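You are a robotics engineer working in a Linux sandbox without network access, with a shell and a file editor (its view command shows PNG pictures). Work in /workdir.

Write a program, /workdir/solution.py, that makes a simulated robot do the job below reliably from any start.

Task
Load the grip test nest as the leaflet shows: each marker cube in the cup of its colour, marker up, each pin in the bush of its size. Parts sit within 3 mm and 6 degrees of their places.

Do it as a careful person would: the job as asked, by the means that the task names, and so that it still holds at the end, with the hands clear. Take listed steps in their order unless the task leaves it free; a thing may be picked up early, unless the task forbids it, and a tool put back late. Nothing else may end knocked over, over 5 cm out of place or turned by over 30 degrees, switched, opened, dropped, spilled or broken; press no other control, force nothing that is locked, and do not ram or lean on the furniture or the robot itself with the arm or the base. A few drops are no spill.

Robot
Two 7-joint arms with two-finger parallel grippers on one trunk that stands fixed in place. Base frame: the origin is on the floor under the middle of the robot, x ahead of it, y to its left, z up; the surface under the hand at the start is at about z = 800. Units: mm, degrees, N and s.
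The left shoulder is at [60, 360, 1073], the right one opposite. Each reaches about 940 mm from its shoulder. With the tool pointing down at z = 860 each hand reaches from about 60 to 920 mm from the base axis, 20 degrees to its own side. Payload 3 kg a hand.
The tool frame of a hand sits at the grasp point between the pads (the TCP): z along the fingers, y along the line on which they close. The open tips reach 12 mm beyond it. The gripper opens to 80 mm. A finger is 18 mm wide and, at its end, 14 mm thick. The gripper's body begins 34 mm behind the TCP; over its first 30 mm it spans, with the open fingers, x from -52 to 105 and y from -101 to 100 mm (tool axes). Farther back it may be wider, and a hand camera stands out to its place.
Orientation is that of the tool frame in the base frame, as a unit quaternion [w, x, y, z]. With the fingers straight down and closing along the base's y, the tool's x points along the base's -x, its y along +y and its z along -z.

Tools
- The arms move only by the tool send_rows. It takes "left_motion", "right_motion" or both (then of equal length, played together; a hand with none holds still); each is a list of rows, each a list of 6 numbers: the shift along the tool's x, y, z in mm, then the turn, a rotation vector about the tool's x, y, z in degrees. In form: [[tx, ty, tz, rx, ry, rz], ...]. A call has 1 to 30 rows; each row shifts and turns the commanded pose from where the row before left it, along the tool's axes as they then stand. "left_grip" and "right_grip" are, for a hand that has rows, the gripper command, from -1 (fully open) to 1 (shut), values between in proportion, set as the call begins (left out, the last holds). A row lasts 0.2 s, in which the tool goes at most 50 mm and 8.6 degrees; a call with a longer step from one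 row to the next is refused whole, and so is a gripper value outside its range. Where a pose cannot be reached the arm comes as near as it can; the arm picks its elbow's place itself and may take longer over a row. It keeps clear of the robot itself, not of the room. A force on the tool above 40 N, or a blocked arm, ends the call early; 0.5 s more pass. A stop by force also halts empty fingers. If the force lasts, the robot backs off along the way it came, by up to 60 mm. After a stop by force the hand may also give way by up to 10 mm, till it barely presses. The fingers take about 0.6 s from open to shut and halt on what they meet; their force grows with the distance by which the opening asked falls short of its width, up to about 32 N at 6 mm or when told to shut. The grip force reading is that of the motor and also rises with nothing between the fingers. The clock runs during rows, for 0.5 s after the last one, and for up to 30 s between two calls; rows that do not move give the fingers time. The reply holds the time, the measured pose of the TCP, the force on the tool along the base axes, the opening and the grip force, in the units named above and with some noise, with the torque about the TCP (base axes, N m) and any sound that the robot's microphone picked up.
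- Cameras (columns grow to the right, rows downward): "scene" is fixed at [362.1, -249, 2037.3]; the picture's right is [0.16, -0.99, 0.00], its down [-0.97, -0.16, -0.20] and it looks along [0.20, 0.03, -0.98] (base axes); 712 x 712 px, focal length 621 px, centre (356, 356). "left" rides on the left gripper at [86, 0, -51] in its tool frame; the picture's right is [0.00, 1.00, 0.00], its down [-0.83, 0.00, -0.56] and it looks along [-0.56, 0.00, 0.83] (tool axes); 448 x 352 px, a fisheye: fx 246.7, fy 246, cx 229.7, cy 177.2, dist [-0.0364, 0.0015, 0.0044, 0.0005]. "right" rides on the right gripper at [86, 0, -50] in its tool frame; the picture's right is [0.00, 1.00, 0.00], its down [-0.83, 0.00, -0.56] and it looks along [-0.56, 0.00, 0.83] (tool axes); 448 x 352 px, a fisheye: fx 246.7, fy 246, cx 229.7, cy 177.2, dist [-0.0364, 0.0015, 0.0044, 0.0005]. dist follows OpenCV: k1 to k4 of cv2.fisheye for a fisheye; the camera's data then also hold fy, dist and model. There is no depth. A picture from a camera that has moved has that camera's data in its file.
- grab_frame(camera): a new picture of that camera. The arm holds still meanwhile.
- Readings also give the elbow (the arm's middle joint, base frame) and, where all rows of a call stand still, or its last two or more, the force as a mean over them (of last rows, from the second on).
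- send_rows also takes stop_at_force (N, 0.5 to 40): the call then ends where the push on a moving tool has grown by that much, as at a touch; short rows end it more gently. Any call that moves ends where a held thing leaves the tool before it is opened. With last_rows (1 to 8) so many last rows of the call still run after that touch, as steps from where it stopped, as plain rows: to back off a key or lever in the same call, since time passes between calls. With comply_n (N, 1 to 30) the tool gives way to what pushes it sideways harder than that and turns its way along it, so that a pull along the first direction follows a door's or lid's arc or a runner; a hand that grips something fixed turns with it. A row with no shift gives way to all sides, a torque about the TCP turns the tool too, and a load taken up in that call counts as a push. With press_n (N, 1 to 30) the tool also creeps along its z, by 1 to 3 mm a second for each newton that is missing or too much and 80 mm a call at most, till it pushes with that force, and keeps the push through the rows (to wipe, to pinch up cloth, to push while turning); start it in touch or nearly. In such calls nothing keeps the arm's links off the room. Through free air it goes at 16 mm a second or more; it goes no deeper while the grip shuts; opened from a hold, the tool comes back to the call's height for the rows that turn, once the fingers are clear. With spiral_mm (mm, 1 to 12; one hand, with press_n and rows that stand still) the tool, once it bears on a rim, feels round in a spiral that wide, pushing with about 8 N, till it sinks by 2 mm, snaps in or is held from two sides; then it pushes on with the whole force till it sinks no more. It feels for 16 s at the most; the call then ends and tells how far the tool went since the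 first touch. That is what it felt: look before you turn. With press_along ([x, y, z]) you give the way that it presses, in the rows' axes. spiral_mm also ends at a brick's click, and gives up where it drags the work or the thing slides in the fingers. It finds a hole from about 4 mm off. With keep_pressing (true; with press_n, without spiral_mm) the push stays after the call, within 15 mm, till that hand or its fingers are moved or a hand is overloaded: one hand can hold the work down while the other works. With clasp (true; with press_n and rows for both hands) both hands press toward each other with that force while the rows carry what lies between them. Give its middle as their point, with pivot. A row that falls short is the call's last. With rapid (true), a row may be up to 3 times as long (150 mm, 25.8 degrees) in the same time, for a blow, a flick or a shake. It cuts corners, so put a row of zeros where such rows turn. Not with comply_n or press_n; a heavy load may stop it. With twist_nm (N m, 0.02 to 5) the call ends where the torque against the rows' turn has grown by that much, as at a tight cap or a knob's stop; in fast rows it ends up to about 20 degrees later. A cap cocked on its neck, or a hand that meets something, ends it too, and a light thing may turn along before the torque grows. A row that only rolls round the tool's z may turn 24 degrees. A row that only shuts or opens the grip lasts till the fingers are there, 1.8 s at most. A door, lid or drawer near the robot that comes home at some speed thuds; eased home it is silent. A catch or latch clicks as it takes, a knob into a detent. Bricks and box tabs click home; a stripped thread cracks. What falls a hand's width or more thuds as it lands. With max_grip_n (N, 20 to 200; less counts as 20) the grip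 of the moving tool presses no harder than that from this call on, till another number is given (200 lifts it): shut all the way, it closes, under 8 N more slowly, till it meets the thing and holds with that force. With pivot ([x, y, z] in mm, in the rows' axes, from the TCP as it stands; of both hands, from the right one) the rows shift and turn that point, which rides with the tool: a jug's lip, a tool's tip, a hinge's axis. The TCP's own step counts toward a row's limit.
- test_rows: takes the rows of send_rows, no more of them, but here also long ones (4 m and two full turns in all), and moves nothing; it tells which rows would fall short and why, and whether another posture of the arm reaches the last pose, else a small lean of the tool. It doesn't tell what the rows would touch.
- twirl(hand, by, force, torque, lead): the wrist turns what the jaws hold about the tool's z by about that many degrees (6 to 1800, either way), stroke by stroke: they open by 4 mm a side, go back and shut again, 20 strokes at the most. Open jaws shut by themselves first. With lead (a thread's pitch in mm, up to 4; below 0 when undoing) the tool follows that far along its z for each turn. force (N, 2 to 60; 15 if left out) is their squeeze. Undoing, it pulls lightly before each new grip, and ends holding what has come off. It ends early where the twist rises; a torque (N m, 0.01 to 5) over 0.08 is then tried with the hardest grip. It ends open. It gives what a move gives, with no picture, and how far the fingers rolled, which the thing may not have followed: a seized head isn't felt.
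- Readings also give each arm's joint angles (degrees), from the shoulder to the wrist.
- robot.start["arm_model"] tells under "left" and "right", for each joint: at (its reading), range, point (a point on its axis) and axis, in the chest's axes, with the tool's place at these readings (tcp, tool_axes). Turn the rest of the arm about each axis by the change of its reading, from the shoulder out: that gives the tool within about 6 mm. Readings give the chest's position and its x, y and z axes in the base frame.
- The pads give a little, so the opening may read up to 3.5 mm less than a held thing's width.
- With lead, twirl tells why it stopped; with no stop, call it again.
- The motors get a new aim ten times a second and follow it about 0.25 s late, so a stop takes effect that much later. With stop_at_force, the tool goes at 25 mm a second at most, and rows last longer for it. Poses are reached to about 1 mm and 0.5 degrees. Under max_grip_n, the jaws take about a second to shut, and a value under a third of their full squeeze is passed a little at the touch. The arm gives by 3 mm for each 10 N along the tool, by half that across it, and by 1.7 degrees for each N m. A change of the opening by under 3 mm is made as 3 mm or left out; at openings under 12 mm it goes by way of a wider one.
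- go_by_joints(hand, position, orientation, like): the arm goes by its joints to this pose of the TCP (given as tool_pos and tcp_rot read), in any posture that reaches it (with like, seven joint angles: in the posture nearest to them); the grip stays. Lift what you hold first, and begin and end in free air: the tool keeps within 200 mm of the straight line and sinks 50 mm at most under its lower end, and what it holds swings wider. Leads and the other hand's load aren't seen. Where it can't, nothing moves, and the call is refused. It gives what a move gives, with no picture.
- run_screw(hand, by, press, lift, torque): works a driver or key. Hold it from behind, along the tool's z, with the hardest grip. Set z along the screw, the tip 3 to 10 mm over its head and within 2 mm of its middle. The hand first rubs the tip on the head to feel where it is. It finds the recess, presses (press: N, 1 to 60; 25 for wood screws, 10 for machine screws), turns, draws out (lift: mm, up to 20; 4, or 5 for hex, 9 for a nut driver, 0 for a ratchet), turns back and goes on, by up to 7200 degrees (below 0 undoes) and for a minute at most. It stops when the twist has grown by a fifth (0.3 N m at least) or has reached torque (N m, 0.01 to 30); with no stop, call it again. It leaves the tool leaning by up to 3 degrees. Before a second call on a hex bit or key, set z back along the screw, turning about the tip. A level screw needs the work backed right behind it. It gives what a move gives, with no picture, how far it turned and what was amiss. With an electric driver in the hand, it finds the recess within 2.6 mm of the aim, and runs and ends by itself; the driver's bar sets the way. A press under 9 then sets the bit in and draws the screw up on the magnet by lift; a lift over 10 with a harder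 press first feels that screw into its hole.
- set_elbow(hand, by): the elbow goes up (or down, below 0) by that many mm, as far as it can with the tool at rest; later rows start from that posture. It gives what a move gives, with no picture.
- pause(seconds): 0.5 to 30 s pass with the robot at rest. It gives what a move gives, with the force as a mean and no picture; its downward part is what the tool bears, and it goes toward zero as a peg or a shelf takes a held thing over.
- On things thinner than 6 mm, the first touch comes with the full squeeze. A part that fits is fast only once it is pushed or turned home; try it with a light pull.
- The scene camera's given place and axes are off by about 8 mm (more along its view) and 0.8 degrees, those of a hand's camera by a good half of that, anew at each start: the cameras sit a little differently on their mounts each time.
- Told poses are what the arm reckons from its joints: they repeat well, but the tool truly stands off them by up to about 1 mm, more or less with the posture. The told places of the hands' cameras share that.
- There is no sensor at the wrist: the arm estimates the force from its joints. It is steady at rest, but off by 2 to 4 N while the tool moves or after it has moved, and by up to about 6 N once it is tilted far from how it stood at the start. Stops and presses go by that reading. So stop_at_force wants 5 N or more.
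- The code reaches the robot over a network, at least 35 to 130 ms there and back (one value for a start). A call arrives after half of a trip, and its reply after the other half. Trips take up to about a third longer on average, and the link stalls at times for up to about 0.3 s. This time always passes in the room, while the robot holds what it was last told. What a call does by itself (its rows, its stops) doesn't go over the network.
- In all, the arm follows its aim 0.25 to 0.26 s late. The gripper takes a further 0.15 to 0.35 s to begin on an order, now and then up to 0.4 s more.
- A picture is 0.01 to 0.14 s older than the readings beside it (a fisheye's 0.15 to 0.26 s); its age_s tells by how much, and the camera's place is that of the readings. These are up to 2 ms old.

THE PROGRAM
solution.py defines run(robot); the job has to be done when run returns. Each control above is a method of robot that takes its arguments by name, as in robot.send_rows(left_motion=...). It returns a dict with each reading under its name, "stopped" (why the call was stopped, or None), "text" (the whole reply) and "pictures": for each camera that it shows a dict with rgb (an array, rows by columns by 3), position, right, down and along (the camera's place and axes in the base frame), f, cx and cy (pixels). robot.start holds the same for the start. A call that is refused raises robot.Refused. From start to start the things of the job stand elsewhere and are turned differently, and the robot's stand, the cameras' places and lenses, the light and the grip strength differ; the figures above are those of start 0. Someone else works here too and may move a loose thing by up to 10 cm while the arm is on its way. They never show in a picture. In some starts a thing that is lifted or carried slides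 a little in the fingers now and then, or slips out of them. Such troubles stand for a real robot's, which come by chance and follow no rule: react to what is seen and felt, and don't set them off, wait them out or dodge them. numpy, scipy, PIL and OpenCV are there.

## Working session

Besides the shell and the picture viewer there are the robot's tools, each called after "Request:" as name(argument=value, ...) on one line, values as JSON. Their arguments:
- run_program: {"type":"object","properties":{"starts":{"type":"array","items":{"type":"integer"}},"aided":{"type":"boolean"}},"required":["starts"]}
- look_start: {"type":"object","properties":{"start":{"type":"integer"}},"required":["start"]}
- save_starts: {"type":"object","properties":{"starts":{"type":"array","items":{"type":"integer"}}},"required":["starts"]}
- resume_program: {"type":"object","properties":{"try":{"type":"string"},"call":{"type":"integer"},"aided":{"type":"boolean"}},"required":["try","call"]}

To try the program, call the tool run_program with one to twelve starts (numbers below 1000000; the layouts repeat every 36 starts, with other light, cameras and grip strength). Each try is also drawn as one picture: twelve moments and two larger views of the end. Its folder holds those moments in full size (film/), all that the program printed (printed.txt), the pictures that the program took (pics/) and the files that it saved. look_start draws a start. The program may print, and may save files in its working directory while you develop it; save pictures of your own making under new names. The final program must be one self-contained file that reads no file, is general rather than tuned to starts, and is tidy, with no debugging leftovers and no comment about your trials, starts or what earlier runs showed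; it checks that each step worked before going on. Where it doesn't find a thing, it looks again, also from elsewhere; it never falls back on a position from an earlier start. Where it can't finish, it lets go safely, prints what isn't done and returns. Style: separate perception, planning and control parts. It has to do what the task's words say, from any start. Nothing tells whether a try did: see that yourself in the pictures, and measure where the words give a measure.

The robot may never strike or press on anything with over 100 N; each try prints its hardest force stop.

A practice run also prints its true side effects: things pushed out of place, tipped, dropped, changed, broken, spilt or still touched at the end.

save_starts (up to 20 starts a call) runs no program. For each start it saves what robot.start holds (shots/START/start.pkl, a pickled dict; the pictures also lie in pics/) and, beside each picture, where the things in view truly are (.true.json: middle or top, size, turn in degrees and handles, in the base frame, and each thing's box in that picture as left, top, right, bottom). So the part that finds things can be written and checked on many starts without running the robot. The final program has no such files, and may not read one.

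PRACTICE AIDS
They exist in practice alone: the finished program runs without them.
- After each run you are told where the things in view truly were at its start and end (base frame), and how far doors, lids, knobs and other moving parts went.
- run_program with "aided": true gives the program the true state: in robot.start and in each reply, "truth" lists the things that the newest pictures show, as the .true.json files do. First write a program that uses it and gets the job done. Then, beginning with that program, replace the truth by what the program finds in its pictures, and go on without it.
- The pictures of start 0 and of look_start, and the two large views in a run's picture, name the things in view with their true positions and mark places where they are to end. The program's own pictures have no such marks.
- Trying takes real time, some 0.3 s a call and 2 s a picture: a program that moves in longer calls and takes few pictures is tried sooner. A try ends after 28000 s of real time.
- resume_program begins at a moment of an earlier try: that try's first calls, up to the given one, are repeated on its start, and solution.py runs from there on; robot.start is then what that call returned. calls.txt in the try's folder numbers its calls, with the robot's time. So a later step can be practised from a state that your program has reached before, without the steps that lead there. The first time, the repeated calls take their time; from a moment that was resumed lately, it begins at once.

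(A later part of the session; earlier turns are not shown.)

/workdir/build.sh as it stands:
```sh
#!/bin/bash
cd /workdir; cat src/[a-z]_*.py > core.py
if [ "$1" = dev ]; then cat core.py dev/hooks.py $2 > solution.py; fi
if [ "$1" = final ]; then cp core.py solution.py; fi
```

```bash
cd /workdir; for s in 131 146; do grep -nE "^#[0-9]+ [0-9]+s l .*stopped" -B7 -A12 runs/034_start$s/log.txt | grep -v "sight" | cut -c1-170 | grep -B8 -A10 -E "row (8|17) \(left" | head -24; echo ======; done
```

```text
347-#224 357s l 18 [802.8, 189.6, 849.2] [29.  -0.2  0.1] w 24.8 F [1.8, 2.2, -0.6] q [11 54  2 68 -2 58 43] ['stop_at_force']  
348-#225 359s l 6 [802.7, 189.4, 850.2] [29.  -0.2  0.1] w 12.2 F [2.1, 2.2, -0.6] q [11 54  2 68 -2 58 43] ['left_grip']  
349-#226 361s l 5 [802.5, 189.8, 885.2] [29.  -0.2  0.1] w 12.2 F [1.1, 1.7, -5.0] q [11 51  2 68 -2 61 43]   
350-PLACE steel seat=False cost 10.0 [ 560. -100.  830.] y-175.0 t0.0
351-#228 365s l 17 [560.4, -100.5, 888.5] [-39.9  -0.3   0.1] w 12.2 F [0.9, 4.6, -4.5] q [ 26  36  19  96 -14  50  11]   
352-#229 pic left
353-   held steel [ 0.89  0.59 13.18] d [ 0.79  0.59 -0.02  0.21  0.   -0.  ] m0.74 n30 0.6s
354:#230 368s l 10 [559.6, -100.7, 861.1] [-39.9  -0.3   0.1] w 12.2 F [2.2, 0.5, -3.6] q [ 27  39  18  96 -15  47  12] ['stop_at_force'] stopped in row 8 (left hand): th
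355-#231 369s l 3 [559.6, -100.7, 860.8] [-39.9  -0.3   0.1] w 12.2 F [1.7, 0.7, -2.5] q [ 27  39  18  96 -15  47  12]   
356-SETBACK stopped in row 8 (left hand): the force on the tool changed by as much as was asked; the commanded pose now lies on the row's line, as far along as the tool g
357-#232 pic scene
362-PLACE steel seat=False cost 10.2 [ 560. -100.  830.] y145.0 t0.0
363-#234 372s l 11 [559.8, -101.1, 911.2] [-80.2  -0.1  -0.4] w 12.2 F [2.8, 1.0, -2.3] q [ 21  36  26  96 -19  53 -26]   
364-#235 pic left
365-   held steel [ 0.84  0.6  13.18] d [-0.06  0.01 -0.   -0.11  0.    0.  ] m0.79 n32 0.6s
366-#236 376s l 15 [560.3, -101.5, 852.2] [-80.2  -0.1  -0.4] w 12.2 F [0.5, 0.8, -0.9] q [ 22  41  24  96 -21  47 -25] ['stop_at_force']  
367:#237 378s l 19 [560.4, -101.9, 844.3] [-80.2  -0.1  -0.4] w 12.2 F [2.1, 0.6, -0.1] q [ 23  42  23  96 -22  47 -25] ['stop_at_force'] stopped in row 8 (left hand): th
368-#238 380s l 4 [559.7, -101.2, 844.2] [-80.2  -0.1  -0.4] w 25.5 F [2.5, 1.4, -2.3] q [ 23  42  23  96 -22  46 -24] ['left_grip']  
369-#239 382s l 7 [559.6, -100.9, 908.9] [-80.2  -0.1  -0.4] w 25.5 F [0.8, 3.1, -2.6] q [ 21  36  26  96 -19  52 -26]   
370-PLAN steel right cost 0.0 open 25 0.9s
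371-#241 388s l 21 [318.7, 619.9, 1119.9] [30.1  0.1  0.1] w 25.5 F [2.0, -0.4, -2.9] q [-33 -35 -11 144  -6  70  -9]   
372-#242 389s l 0 [320.1, 620.1, 1120.1] [30.   0.1 -0. ] w 25.5 F [2.0, 1.1, -1.1] q [-19 -37 -22 144 -14  72  -2] ['hand', 'position', 'orientation', 'like']  
373-#244 393s r 17 [559.9, -100.1, 918.9] [24.8  0.   0.1] w 25.5 F [-1.2, -1.7, 1.0] q [ 18  15   9 124  -4  42   5] ['right_grip']  
374-#245 pic right
======
242-#141 247s l 6 [799.2, 249.1, 850.7] [-36.6   0.4  -0.1] w 20.5 F [1.2, -1.4, 0.9] q [  9  51   0  74   0  56 -28] ['left_grip']  
243-#142 249s l 5 [798.9, 249.0, 886.5] [-36.6   0.4  -0.1] w 20.5 F [0.6, -0.3, -3.9] q [  9  48   0  74   0  59 -28]   
244-PLACE copper seat=False cost 10.0 [ 520. -140.  830.] y-85.1 t0.0
245-#144 253s l 20 [519.9, -139.3, 943.2] [-39.9   0.3  -0. ] w 20.5 F [0.7, 0.3, -2.3] q [41 30  8 95 -4 55 10]   
246-#145 pic left
247-   held copper [ 2.17 -0.09 14.5 ] d [ 2.25 -0.09 -0.    0.02  0.    0.  ] m0.59 n31 1.1s
248-#146 259s l 21 [521.6, -141.6, 853.2] [-40.3   0.4   0. ] w 20.5 F [-0.5, -1.1, -1.4] q [41 39  7 96 -6 46 10] ['stop_at_force']  
249:#147 262s l 19 [522.4, -142.1, 844.8] [-40.3   0.4   0. ] w 20.5 F [0.6, -1.2, -0.9] q [41 40  7 95 -6 46 10] ['stop_at_force'] stopped in row 8 (left hand): the forc
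250-#148 263s l 4 [522.4, -142.1, 844.8] [-40.3   0.4   0. ] w 32.6 F [0.6, -1.4, -1.0] q [41 40  7 95 -6 46 10] ['left_grip']  
251-#149 265s l 7 [522.2, -141.2, 909.7] [-40.3   0.4   0. ] w 32.6 F [0.7, -1.7, -0.1] q [41 34  8 95 -5 52 10]   
252-PLAN copper right cost 0.0 open 33 0.7s
253-#151 271s l 22 [318.4, 619.5, 1119.1] [30.  0. -0.] w 32.6 F [1.2, -1.3, -0.6] q [ -9 -40 -30 144 -20  74   3]   
254-#152 272s l 0 [319.8, 620.5, 1120.0] [30.  0. -0.] w 32.6 F [1.1, -0.8, -0.9] q [-18 -37 -23 144 -14  72  -2] ['hand', 'position', 'orientation', 'like']  
255-#154 276s r 16 [520.1, -139.5, 919.6] [19.7 -0.1  0.2] w 32.6 F [-0.6, -1.3, -1.2] q [ 17   7   9 135  -2  38   7] ['right_grip']  
256-#155 pic right
258-#156 278s r 4 [521.2, -144.1, 898.9] [20.1  0.1 -0.2] w 32.6 F [0.1, -1.9, 1.2] q [ 16   9   9 135  -2  35   6]   
259-#157 282s r 18 [521.0, -143.7, 844.7] [20.1  0.1 -0.2] w 32.6 F [1.1, 0.0, 1.9] q [ 17  17   8 136  -4  28   8] ['stop_at_force']  
260-#158 284s r 6 [521.1, -143.6, 844.8] [20.1  0.1 -0.2] w 20.8 F [1.0, 0.1, 1.7] q [ 17  17   8 136  -4  28   8] ['right_grip']  
--
--
293-#179 322s l 18 [791.9, 291.9, 849.1] [-36.2  -0.1   0.1] w 24.6 F [0.5, 0.1, -1.4] q [  7  48  -2  79   2  53 -32] ['stop_at_force']  
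294-#180 324s l 6 [791.9, 291.9, 849.1] [-36.2  -0.1   0.1] w 12.6 F [1.0, 0.5, -0.8] q [  7  48  -2  79   2  53 -32] ['left_grip']  
295-#181 326s l 5 [791.5, 292.1, 885.1] [-36.2  -0.1   0.1] w 12.6 F [1.7, -0.6, -1.8] q [  7  45  -2  79   2  56 -32]   
296-PLACE steel seat=False cost 10.0 [ 520. -140.  830.] y-85.2 t0.0
======
```

```bash
cd /workdir; rm -rf src_v9; cp -r src src_v9; ./build.sh dev dev/drops2.py; tail -3 solution.py; df -h /workdir | tail -1
```

```text
    if len(s.calls) > 750: raise RuntimeError('too long')
    return _call(s, name)
_Rec.__getattr__ = _capped
/dev/vda        252G   13G   69G  16% /
```

Request:
run_program(starts=[153,154,155,156])

```text
start 153: the program ran to its end; ended at 1236 s after 661 calls; force stops 0; side effects: none; picture: runs/035_start153/film.png
truly, at the start (base frame, mm): grip test nest middle [607.0, -242.0, 827.0], turned -116.0 degrees; blue marker cube middle [707.0, -745.0, 819.0], turned -93.0 degrees; green marker cube middle [675.0, 89.0, 827.0], turned -96.0 degrees; orange marker cube middle [741.0, 82.0, 827.0], turned -96.0 degrees; red marker cube middle [683.0, 154.0, 827.0], turned -97.0 degrees; yellow marker cube middle [748.0, 147.0, 827.0], turned -97.0 degrees; copper pin middle [714.0, 267.0, 836.0], turned -74.0 degrees; steel pin middle [703.0, 307.0, 836.0], turned -74.0 degrees; brass pin middle [691.0, 347.0, 836.0], turned -74.0 degrees; blank sheet middle [642.0, -278.0, 800.0], its own corners [[494.0, -173.0, 800.0], [494.0, -383.0, 800.0], [790.0, -383.0, 800.0], [790.0, -173.0, 800.0]], 100% lying open; chequered calibration board middle [555.0, 285.0, 807.0], turned -86.0 degrees; pin block middle [703.0, 307.0, 815.0], turned -74.0 degrees; parts scale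 tare button middle [514.0, 435.0, 819.0], slid to -0.0 (shut 0.0, open 2.0); cube rack middle [708.0, 85.0, 811.0], turned -96.0 degrees; parts scale middle [600.0, 490.0, 809.0], turned -90.0 degrees; red stop button middle [885.0, 195.0, 870.0], slid to 0.0 (shut 0.0, open 8.0)
truly, at the end (base frame, mm): grip test nest middle [607.0, -240.0, 827.0], turned -116.0 degrees; blue marker cube middle [584.0, -229.0, 861.0], turned -71.0 degrees; green marker cube middle [555.0, -148.0, 831.0], turned -101.0 degrees; orange marker cube middle [503.0, -257.0, 831.0], turned -146.0 degrees; red marker cube middle [612.0, -310.0, 845.0], turned -117.0 degrees; yellow marker cube middle [665.0, -201.0, 845.0], turned -86.0 degrees; copper pin middle [725.0, -231.0, 838.0], turned -12.0 degrees; steel pin middle [699.0, -286.0, 838.0], turned -41.0 degrees; brass pin middle [672.0, -340.0, 838.0], turned -93.0 degrees; parts scale tare button middle [514.0, 435.0, 819.0], slid to -0.0 (shut 0.0, open 2.0); parts scale middle [600.0, 490.0, 809.0], turned -90.0 degrees
truly, parts that move: parts scale tare button slides from 0 (shut) to 2 (open) mm: -0 at the start, -0 to -0 on the way, -0 at the end; red stop button slides from 0 (shut) to 8 (open) mm: 0 at the start, 0 to 0 on the way, 0 at the end; console power switch turns from -12 (shut) to 12 (open) degrees: 12 at the start, 12 to 12 on the way, 12 at the end; scan button slides from 0 (shut) to 3 (open) mm: -0 at the start, -0 to -0 on the way, -0 at the end; calibrate button slides from 0 (shut) to 3 (open) mm: -0 at the start, -0 to -0 on the way, -0 at the end; clear button slides from 0 (shut) to 3 (open) mm: -0 at the start, -0 to -0 on the way, -0 at the end; camera dial turns from -45 (shut) to 45 (open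) degrees: -45 at the start, -45 to -45 on the way, -45 at the end; clamp wheel turns from 0 (shut) to 360 (open) degrees: 350 at the start, 350 to 350 on the way, 350 at the end
red: it slipped out of the fingers
copper: it slipped out of the fingers
brass: it slipped out of the fingers
brass: making room by taking out steel, copper, orange, green, red
steel: it slipped out of the fingers
All parts are in the nest.

start 154: the program ran to its end; ended at 1180 s after 654 calls; force stops 0; side effects: none; picture: runs/035_start154/film.png
truly, at the start (base frame, mm): grip test nest middle [756.0, -329.0, 827.0], turned -89.0 degrees; blue marker cube middle [807.0, -795.0, 819.0], turned -93.0 degrees; green marker cube middle [611.0, -95.0, 827.0], turned -81.0 degrees; orange marker cube middle [676.0, -84.0, 827.0], turned -81.0 degrees; red marker cube middle [601.0, -29.0, 827.0], turned -82.0 degrees; yellow marker cube middle [666.0, -19.0, 827.0], turned -82.0 degrees; copper pin middle [821.0, 161.0, 836.0], turned -95.0 degrees; steel pin middle [825.0, 203.0, 836.0], turned -95.0 degrees; brass pin middle [829.0, 245.0, 836.0], turned -95.0 degrees; chequered calibration board middle [655.0, 235.0, 807.0], turned -86.0 degrees; blank sheet middle [742.0, -328.0, 800.0], its own corners [[594.0, -223.0, 800.0], [593.0, -433.0, 800.0], [890.0, -433.0, 800.0], [890.0, -223.0, 800.0]], 100% lying open; parts scale tare button middle [614.0, 385.0, 819.0], slid to -0.0 (shut 0.0, open 2.0); cube rack middle [644.0, -89.0, 811.0], turned -81.0 degrees; pin block middle [825.0, 203.0, 815.0], turned -95.0 degrees; drop area sheet middle [737.0, -601.0, 800.0], its own corners [[589.0, -496.0, 800.0], [589.0, -706.0, 800.0], [885.0, -706.0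, 800.0], [885.0, -496.0, 800.0]], 100% lying open; parts scale middle [700.0, 440.0, 809.0], turned -90.0 degrees
truly, at the end (base frame, mm): grip test nest middle [757.0, -328.0, 827.0], turned -88.0 degrees; blue marker cube middle [730.0, -329.0, 861.0], turned -44.0 degrees; green marker cube middle [667.0, -270.0, 831.0], turned -73.0 degrees; orange marker cube middle [672.0, -391.0, 831.0], turned -118.0 degrees; red marker cube middle [793.0, -388.0, 845.0], turned -89.0 degrees; yellow marker cube middle [790.0, -266.0, 845.0], turned -59.0 degrees; copper pin middle [857.0, -265.0, 838.0], turned -103.0 degrees; steel pin middle [859.0, -326.0, 838.0], turned -56.0 degrees; brass pin middle [861.0, -386.0, 838.0], turned 13.0 degrees
truly, parts that move: parts scale tare button slides from 0 (shut) to 2 (open) mm: -0 at the start, -0 to -0 on the way, -0 at the end; console power switch turns from -12 (shut) to 12 (open) degrees: 12 at the start, 12 to 12 on the way, 12 at the end; clear button slides from 0 (shut) to 3 (open) mm: -0 at the start, -0 to -0 on the way, -0 at the end; calibrate button slides from 0 (shut) to 3 (open) mm: -0 at the start, -0 to -0 on the way, -0 at the end; scan button slides from 0 (shut) to 3 (open) mm: -0 at the start, -0 to -0 on the way, -0 at the end; red stop button slides from 0 (shut) to 8 (open) mm: 0 at the start, 0 to 0 on the way, 0 at the end; camera dial turns from -45 (shut) to 45 (open) degrees: -45 at the start, -45 to -45 on the way, -45 at the end
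yellow: it slipped out of the fingers
yellow: stopped in row 20 (left hand): the force on the tool changed by as much as was asked; the commanded pose now lies on the row's line, as far along as the tool got
red: it slipped out of the fingers
red: it slipped out of the fingers
steel: it slipped out of the fingers
steel: it slipped out of the fingers
steel: the right forearm would come down on something
brass: it slipped out of the fingers
brass: it slipped out of the fingers
brass: it slipped out of the fingers
brass: it slipped out of the fingers
All parts are in the nest.

start 155: the program ran to its end; ended at 842 s after 475 calls; force stops 0; side effects: none; picture: runs/035_start155/film.png
truly, at the start (base frame, mm): grip test nest middle [733.0, -293.0, 827.0], turned -84.0 degrees; blue marker cube middle [807.0, -745.0, 819.0], turned -93.0 degrees; green marker cube middle [635.0, 7.0, 827.0], turned -66.0 degrees; orange marker cube middle [695.0, 34.0, 827.0], turned -66.0 degrees; red marker cube middle [608.0, 67.0, 827.0], turned -67.0 degrees; yellow marker cube middle [668.0, 94.0, 827.0], turned -67.0 degrees; copper pin middle [810.0, 264.0, 836.0], turned -112.0 degrees; steel pin middle [825.0, 303.0, 836.0], turned -112.0 degrees; brass pin middle [841.0, 341.0, 836.0], turned -112.0 degrees; chequered calibration board middle [655.0, 285.0, 807.0], turned -86.0 degrees; parts scale tare button middle [614.0, 435.0, 819.0], slid to -0.0 (shut 0.0, open 2.0); cube rack middle [665.0, 20.0, 811.0], turned -66.0 degrees; blank sheet middle [742.0, -278.0, 800.0], its own corners [[593.0, -173.0, 800.0], [593.0, -383.0, 800.0], [890.0, -383.0, 800.0], [890.0, -173.0, 800.0]], 100% lying open; pin block middle [825.0, 303.0,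 815.0], turned -112.0 degrees; parts scale middle [700.0, 490.0, 809.0], turned -90.0 degrees
truly, at the end (base frame, mm): grip test nest middle [734.0, -296.0, 827.0], turned -85.0 degrees; blue marker cube middle [708.0, -298.0, 861.0], turned -40.0 degrees; green marker cube middle [642.0, -243.0, 831.0], turned -70.0 degrees; orange marker cube middle [653.0, -365.0, 831.0], turned -115.0 degrees; red marker cube middle [774.0, -353.0, 845.0], turned -85.0 degrees; yellow marker cube middle [763.0, -232.0, 845.0], turned -55.0 degrees; copper pin middle [830.0, -227.0, 838.0], turned -26.0 degrees; steel pin middle [836.0, -286.0, 838.0], turned 151.0 degrees; brass pin middle [842.0, -346.0, 838.0], turned -137.0 degrees
truly, parts that move: parts scale tare button slides from 0 (shut) to 2 (open) mm: -0 at the start, -0 to -0 on the way, -0 at the end; console power switch turns from -12 (shut) to 12 (open) degrees: 12 at the start, 12 to 12 on the way, 12 at the end; clear button slides from 0 (shut) to 3 (open) mm: -0 at the start, -0 to -0 on the way, -0 at the end; calibrate button slides from 0 (shut) to 3 (open) mm: -0 at the start, -0 to -0 on the way, -0 at the end; scan button slides from 0 (shut) to 3 (open) mm: -0 at the start, -0 to -0 on the way, -0 at the end; red stop button slides from 0 (shut) to 8 (open) mm: 0 at the start, 0 to 0 on the way, 0 at the end; camera dial turns from -45 (shut) to 45 (open) degrees: -45 at the start, -45 to -45 on the way, -45 at the end
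green: it slipped out of the fingers
copper: it slipped out of the fingers
steel: it slipped out of the fingers
steel: it slipped out of the fingers
steel: it slipped out of the fingers
brass: it slipped out of the fingers
brass: it slipped out of the fingers
All parts are in the nest.

start 156: the program ran to its end; ended at 1429 s after 751 calls; force stops 0; side effects: pin medium on the floor; picture: runs/035_start156/film.png
truly, at the start (base frame, mm): grip test nest middle [628.0, -393.0, 827.0], turned -109.0 degrees; blue marker cube middle [707.0, -845.0, 819.0], turned -93.0 degrees; green marker cube middle [609.0, -59.0, 827.0], turned -88.0 degrees; orange marker cube middle [675.0, -57.0, 827.0], turned -88.0 degrees; red marker cube middle [606.0, 7.0, 827.0], turned -89.0 degrees; yellow marker cube middle [672.0, 9.0, 827.0], turned -89.0 degrees; copper pin middle [732.0, 145.0, 836.0], turned -112.0 degrees; steel pin middle [747.0, 184.0, 836.0], turned -112.0 degrees; brass pin middle [763.0, 223.0, 836.0], turned -112.0 degrees; chequered calibration board middle [555.0, 185.0, 807.0], turned -86.0 degrees; parts scale tare button middle [514.0, 335.0, 819.0], slid to -0.0 (shut 0.0, open 2.0); pin block middle [747.0, 184.0, 815.0], turned -112.0 degrees; parts scale middle [600.0, 390.0, 809.0], turned -90.0 degrees; blank sheet middle [642.0, -378.0, 800.0], its own corners [[493.0, -273.0, 800.0], [493.0, -483.0, 800.0], [790.0, -483.0, 800.0], [790.0, -273.0, 800.0]], 100% lying open; sponge middle [790.0, 400.0, 816.0]; red stop button middle [885.0, 95.0, 870.0], slid to 0.0 (shut 0.0, open 8.0)
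truly, at the end (base frame, mm): grip test nest middle [628.0, -394.0, 827.0], turned -109.0 degrees; blue marker cube middle [603.0, -386.0, 861.0], turned -64.0 degrees; green marker cube middle [567.0, -307.0, 831.0], turned -94.0 degrees; orange marker cube middle [526.0, -423.0, 831.0], turned -140.0 degrees; red marker cube middle [640.0, -463.0, 845.0], turned -109.0 degrees; yellow marker cube middle [681.0, -348.0, 845.0], turned -79.0 degrees; copper pin middle [744.0, -371.0, 838.0], turned -132.0 degrees; steel pin middle [724.0, -428.0, 838.0], turned 164.0 degrees; cube rack middle [642.0, -58.0, 811.0], turned -88.0 degrees; console power switch middle [882.0, -90.0, 853.0], turned to 12.0 degrees (shut -12.0, open 12.0); clear button middle [878.0, -36.0, 852.0], slid to -0.0 (shut 0.0, open 3.0); calibrate button middle [878.0, 2.0, 852.0], slid to -0.0 (shut 0.0, open 3.0); scan button middle [878.0, 40.0, 852.0], slid to -0.0 (shut 0.0, open 3.0); camera dial middle [926.0, 2.0, 863.0], turned to -45.0 degrees (shut -45.0, open 45.0); red stop button middle [885.0, 95.0, 870.0], slid to 0.0 (shut 0.0, open 8.0); pin block middle [747.0, 184.0, 815.0], turned -112.0 degrees
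truly, parts that move: parts scale tare button slides from 0 (shut) to 2 (open) mm: -0 at the start, -0 to -0 on the way, -0 at the end; red stop button slides from 0 (shut) to 8 (open) mm: 0 at the start, 0 to 0 on the way, 0 at the end; console power switch turns from -12 (shut) to 12 (open) degrees: 12 at the start, 12 to 12 on the way, 12 at the end; clear button slides from 0 (shut) to 3 (open) mm: -0 at the start, -0 to -0 on the way, -0 at the end; scan button slides from 0 (shut) to 3 (open) mm: -0 at the start, -0 to -0 on the way, -0 at the end; calibrate button slides from 0 (shut) to 3 (open) mm: -0 at the start, -0 to -0 on the way, -0 at the end; clamp wheel turns from 0 (shut) to 360 (open) degrees: 350 at the start, 350 to 350 on the way, 350 at the end; camera dial turns from -45 (shut) to 45 (open) degrees: -45 at the start, -45 to -45 on the way, -45 at the end
green: it slipped out of the fingers
green: it slipped out of the fingers
copper: it slipped out of the fingers
steel: it slipped out of the fingers
steel: it slipped out of the fingers
steel: it slipped out of the fingers
brass: it slipped out of the fingers
brass: it was not found
"solution.py", line 2538, in load_all
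    step(part)
    ~~~~^^^^^^
  File "solution.py", line 2518, in load
    self.move(part)
    ~~~~~~~~~^^^^^^
  File "solution.py", line 2504, in move
    self.fetch(part, to_seat)
    ~~~~~~~~~~^^^^^^^^^^^^^^^
  File "solution.py", line 2416, in fetch
    plan = self.choose_transfer(part, to_seat)
  File "solution.py", line 2406, in choose_transfer
    self.find(part)
    ~~~~~~~~~^^^^^^
  File "solution.py", line 2372, in find
    if any(self.search_at(search, spot) for spot in leads):
       ~~~^^^^^^^^^^^^^^^^^^^^^^^^^^^^^^^^^^^^^^^^^^^^^^^^
  File "solution.py", line 2372, in <genexpr>
    if any(self.search_at(search, spot) for spot in leads):
           ~~~~~~~~~~~~~~^^^^^^^^^^^^^^
  File "solution.py", line 2363, in search_at
    views = self.look_round(spot, np.add((-60, 0, 60), (0, 30, -30)[search.repeats(spot) % 3]))
  File "solution.py", line 2330, in look_round
    views.append(self.arms[hand].look())
                 ~~~~~~~~~~~~~~~~~~~~^^
  File "solution.py", line 2133, in look
    picture = self.call("grab_frame", camera=self.hand)["pictures"][self.hand]
              ~~~~~~~~~^^^^^^^^^^^^^^^^^^^^^^^^^^^^^^^^
  File "solution.py", line 2128, in call
    return getattr(self.robot, control)(**arguments)
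           ~~~~~~~^^^^^^^^^^^^^^^^^^^^^
  File "solution.py", line 2669, in _capped
    if len(s.calls) > 750: raise RuntimeError('too long')
                           ^^^^^^^^^^^^^^^^^^^^^^^^^^^^^^
RuntimeError: too long
```

```bash
cd /workdir/dev; timeout 100 python summary.py 035 v | cut -c1-170
```

```text
035_start153 maxF 10 press 2 spirals 0 nest ['#144 [-3.9 -1.7  0.1]', '#242 [1.8 3.3 0.1]', '#404 [-0.4 -3.7 -0.4]', '#438 [3.6 1.5 0.1]', '#505 [-3.8 -2.   0. ]', '#548 
       held brass [-6.19 -0.03 14.11] d [ -1.08 -0.03 1.42 0.35 -30. -0.62] m0.76 n38 0.5s
    INJECT drop red nestside [ 502. -333.5 930.6]
    SETBACK it slipped out of the fingers
     DISCOVER red [ 497.79 -341.48 818. ] 3 True [ 500.63 -340.65 819.05] y-96.3 t0.0 m0.98 None 1.1s
    INJECT drop copper block [746.3 325.6 927. ]
    SETBACK it slipped out of the fingers
     DISCOVER copper [704.98 347.52 818. ] 3 True [749.36 449.5 810.48] y85.2 t90.0 m0.87 None 6.6s
    INJECT drop brass nest [ 685.8 -247.3 944.2]
    SETBACK it slipped out of the fingers
     DISCOVER brass [ 642.4 -258.63 818. ] 3 True [ 647.71 -257.5 815.74] y102.0 t90.0 m0.92 None 2.5s
    PLAN brass none 3.0s
     DISCOVER brass [ 501.28 -258.99 818. ] 3 False None 17.5s
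     DISCOVER brass [ 642.64 -258.53 818. ] 3 True [ 647.02 -257.55 816.33] y-78.1 t90.0 m0.91 None 2.7s
    PLAN brass none 1.9s
    PLAN brass none 1.7s
    PLAN brass none 1.6s
    PLAN brass none 1.6s
    PLAN brass none 1.6s
    INJECT drop steel nest [ 654.9 -266.4 946. ]
    SETBACK it slipped out of the fingers
     DISCOVER steel [ 655.88 -267.26 818. ] 3 True [ 656.8 -267.58 836.98] y10.0 t0.0 m0.70 None 13.7s
035_start154 maxF 9 press 1 spirals 0 nest ['#132 [0.8 3.2 0.3]', '#217 [-2.2 -2.8  0.6]', '#280 [-1.6  4.4  0. ]', '#336 [ 1.  -3.1 -0.1]', '#435 [0.6 3.6 0.3]'] | scene
       held yellow [-15.72 1.6 14.43] d [-14.21 0.13 0.82 -0.15 -0.42 -0.01] m0.82 n28 0.8s
    INJECT drop yellow nest [ 663.7 -327.8 932.4]
    SETBACK it slipped out of the fingers
     DISCOVER yellow [ 571.29 -335.67 818. ] 3 True [ 571.22 -337.09 818.97] y143.2 t180.0 m0.91 None 2.9s
    SETBACK stopped in row 20 (left hand): the force on the tool changed by as much as was asked; the commanded pose now lies on the row's line, as far al
    SETBACK it slipped out of the fingers
     DISCOVER red [602.69 -26.38 818. ] 3 True [601.63 -27.7 826.3 ] y-81.2 t0.0 m0.97 rack 0.7s
    INJECT drop red rackside [536.7 -55.3 896. ]
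    SETBACK it slipped out of the fingers
     DISCOVER red [539.7 -35.28 818. ] 3 True [530.9 -33.25 818.97] y-70.0 t0.0 m0.91 None 0.6s
    SETBACK the way is out of the left arm's reach
    SETBACK the way is out of the left arm's reach
    INJECT drop steel rackside [742.8 -95.2 895.7]
    SETBACK it slipped out of the fingers
     DISCOVER steel [ 705.63 -132.02 818. ] 3 True [ 704.73 -125.88 825.97] y-68.6 t90.0 m0.68 None 24.0s
    SETBACK it slipped out of the fingers
     DISCOVER steel [544.83 112.7 818. ] 3 True [541.45 115.86 806.53] y90.4 t90.0 m0.80 None 2.1s
     DISCOVER steel [838.29 208.31 818. ] 3 False None 13.2s
     DISCOVER steel [545.06 112.32 818. ] 3 True [541.33 115.96 806.54] y90.5 t90.0 m0.88 None 1.7s
    SETBACK the right forearm would come down on something
    INJECT drop brass block [768.6 150. 903.5]
    SETBACK it slipped out of the fingers
     DISCOVER brass [683.27 152.82 818. ] 3 True [685.03 154.35 808.55] y-93.2 t90.0 m0.94 None 1.6s
     DISCOVER brass [547.02 118.91 818. ] 3 True [545.45 124.47 808.53] y40.2 t90.0 m0.94 None 1.6s
    SETBACK it slipped out of the fingers
     DISCOVER brass [552.93 66.33 818. ] 3 True [551.66 69.68 808.51] y-161.5 t90.0 m0.95 None 1.8s
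    SETBACK it slipped out of the fingers
     DISCOVER brass [556.99 66.16 818. ] 3 True [555.71 70.5 808.54] y30.0 t90.0 m0.97 None 1.7s
    SETBACK it slipped out of the fingers
     DISCOVER brass [664.97 -39.53 818. ] 3 True [666.21 -38.77 829.88] y129.6 t90.0 m0.93 None 1.7s
035_start155 maxF 4 press 1 spirals 0 nest [] | scene d {'nest': [1.0, -2.0, -1.0], 'rack': [0.0, -0.0, 0.0], 'pin b': [-0.0, 0.0, 0.0]}
    SETBACK it slipped out of the fingers
     DISCOVER green [ 691.22 -239.23 818. ] 3 True [ 691.92 -242.13 827.42] y-61.2 t0.0 m0.96 None 1.1s
    INJECT drop copper rack [640.4 84.7 907. ]
    SETBACK it slipped out of the fingers
     DISCOVER copper [600.94 71.35 818. ] 3 True [597.06 70.92 827.43] y105.6 t110.7 m0.93 None 3.7s
    INJECT drop steel rack [670.9 -1.7 906.8]
    SETBACK it slipped out of the fingers
     DISCOVER steel [664.06 -47.58 818. ] 3 True [667.07 -44.2 822.19] y164.9 t75.8 m0.77 None 5.5s
    SETBACK it slipped out of the fingers
     DISCOVER steel [ 606.07 -184.14 818. ] 3 True [ 606.81 -179.8 806.48] y-133.4 t90.0 m0.76 None 5.0s
    SETBACK it slipped out of the fingers
     DISCOVER steel [ 520.61 -123.6 818. ] 3 True [ 518.08 -123.9 829.99] y-0.0 t0.0 m0.90 None 4.6s
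    SETBACK it slipped out of the fingers
     DISCOVER brass [ 494.45 -140.4 818. ] 3 True [ 496.79 -139.13 808.46] y125.3 t90.0 m0.92 None 1.5s
    INJECT drop brass console [862.6 198.4 877.7]
    SETBACK it slipped out of the fingers
     DISCOVER brass [880.03 207.51 818. ] 3 True [882.86 211.07 808.52] y-55.6 t90.0 m0.96 None 1.6s
035_start156 maxF 6 press 0 spirals 0 nest ['#297 [-1.   3.3  0.1]'] | scene d {'nest': [0.0, -1.0, 0.0], 'rack': [-0.0, -0.0, 0.0], 'pin b': [1.0, 2.0, 0.0]}
    INJECT drop green nest [ 679.5 -410. 933.3]
    SETBACK it slipped out of the fingers
     DISCOVER green [ 672.81 -416.6 818. ] 3 True [ 677.17 -413.77 827.22] y-89.1 t0.0 m0.90 None 1.1s
    SETBACK it slipped out of the fingers
     DISCOVER green [ 699.19 -454.23 818. ] 3 True [ 695.51 -450.56 836.96] y-104.1 t136.5 m0.92 None 10.0s
    INJECT drop copper nestside [ 491. -477.4 944.9]
    SETBACK it slipped out of the fingers
     DISCOVER copper [ 524.41 -419.3 818. ] 3 True [ 430.52 -502.08 810.5 ] y111.0 t90.0 m0.95 None 4.0s
    SETBACK it slipped out of the fingers
     DISCOVER steel [732.09 -77.25 818. ] 3 True [737.74 -72.48 806.5 ] y169.4 t90.0 m0.69 None 4.9s
    SETBACK it slipped out of the fingers
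     DISCOVER steel [442.31 -16.35 818. ] 3 True [444.13 -10.15 806.48] y38.9 t90.0 m0.61 None 22.6s
    INJECT drop steel nestside [ 518.1 -477.1 916.4]
    SETBACK it slipped out of the fingers
     DISCOVER steel [ 507.2 -477.48 818. ] 3 True [ 511.11 -481.16 806.48] y44.5 t90.0 m0.70 None 13.8s
    INJECT drop brass rack [611.4 -12.2 909.5]
    SETBACK it slipped out of the fingers
     DISCOVER brass [774.92 240.64 818. ] 3 False None 6.4s
     DISCOVER brass [611.3 -12.3 818. ] 3 False None 6.1s
     DISCOVER brass [627.46 -51.2 818. ] 3 False None 6.1s
     DISCOVER brass [675.25 0.85 818. ] 3 False None 6.3s
     DISCOVER brass [669.7 -47.73 818. ] 3 False None 6.3s
     DISCOVER brass [763.01 223.6 818. ] 3 False None 6.2s
     DISCOVER brass [748.76 170.9 818. ] 3 False None 6.3s
     DISCOVER brass [ 576.98 -307.08 818. ] 3 False None 9.9s
     DISCOVER brass [ 653.39 -687.83 818. ] 3 False None 10.1s
     DISCOVER brass [ 697.78 -694.31 818. ] 3 False None 9.8s
     DISCOVER brass [ 736.79 -681.82 818. ] 3 False None 10.6s
     DISCOVER brass [ 677.88 -696.33 818. ] 3 False None 9.8s
     DISCOVER brass [ 633.87 -689.64 818. ] 3 False None 9.7s
     DISCOVER brass [ 718.83 -684.47 818. ] 3 False None 10.1s
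     DISCOVER brass [ 656.9 -703.07 818. ] 3 False None 9.8s
     DISCOVER brass [ 701.26 -709.31 818. ] 3 False None 13.3s
     DISCOVER brass [ 740.41 -696.53 818. ] 3 False None 11.7s
     DISCOVER brass [ 639.08 -703.72 818. ] 3 False None 15.1s
     DISCOVER brass [ 730.95 -957.71 818. ] 3 False None 15.6s
     DISCOVER brass [ 684. -709.97 818. ] 3 False None 11.1s
     DISCOVER brass [775.21 240.83 818. ] 3 False None 9.9s
     DISCOVER brass [611.3 -12.3 818. ] 3 False None 7.9s
     DISCOVER brass [ 695.14 -339.45 818. ] 3 False None 17.1s
     DISCOVER brass [ 677.52 -347.69 818. ] 3 False None 15.1s
     DISCOVER brass [ 617.39 -375.26 818. ] 3 False None 12.4s
     DISCOVER brass [ 743.4 -365. 818. ] 3 False None 10.3s
    Traceback (most recent call last):
```

```bash
cd /workdir; ./build.sh final; md5sum solution.py core.py; grep -nE "open\(|pickle|_log|INJECT|truth|debug|TODO" solution.py; sed -n 1,60p solution.py
```

```text
ef824a1a0e6a6000bf8b632b60007fe8  solution.py
ef824a1a0e6a6000bf8b632b60007fe8  core.py
"""Loads the grip test nest: five marker cubes into their cups, three pins into their bushes.

The parts go in the leaflet's order and each marker is turned as the leaflet draws it.  The file
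has five sections: geometry, the shapes of the things, perception (pictures to poses), planning
(poses to grasps and paths) and control (moves, checks and the job).  Units: mm, degrees, N.
"""
import contextlib
import copy
import functools
import itertools
from collections import Counter, namedtuple

import cv2
import numpy as np
from scipy.linalg import block_diag
from scipy.spatial.transform import Rotation, Slerp

# ======================================================================================
# Geometry.  A pose is a 4 x 4 matrix; most helpers also take stacks of them.
# ======================================================================================

X, Y, Z = np.eye(3)
TOOL_DOWN = np.diag([-1.0, 1.0, -1.0])


def unit(v):
    return v / (np.linalg.norm(v, axis=-1, keepdims=True) + 1e-12)


def wrap(degrees):
    return (degrees + 180.0) % 360.0 - 180.0


def turn(axis, degrees):
    """The rotation (or rotations) about a unit axis."""
    cross = np.cross(np.eye(3), axis)
    a = np.radians(np.asarray(degrees, float))[..., None, None]
    return np.eye(3) + np.sin(a) * cross + (1.0 - np.cos(a)) * (cross @ cross)


def turn_onto(a, b):
    """The smallest rotation that takes direction a to direction b."""
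    return turn(unit(np.cross(a, b)), angle_between(a, b))


def from_rotvec(degrees):
    return Rotation.from_rotvec(degrees, degrees=True).as_matrix()


def to_rotvec(rotation):
    return Rotation.from_matrix(rotation).as_rotvec(degrees=True)


def pose(position=(0.0, 0.0, 0.0), rotation=np.eye(3)):
    position, rotation = np.asarray(position, float), np.asarray(rotation, float)
    result = np.zeros(np.broadcast_shapes(position.shape[:-1], rotation.shape[:-2]) + (4, 4))
    result[..., :3, :3], result[..., :3, 3], result[..., 3, 3] = rotation, position, 1.0
    return result
```

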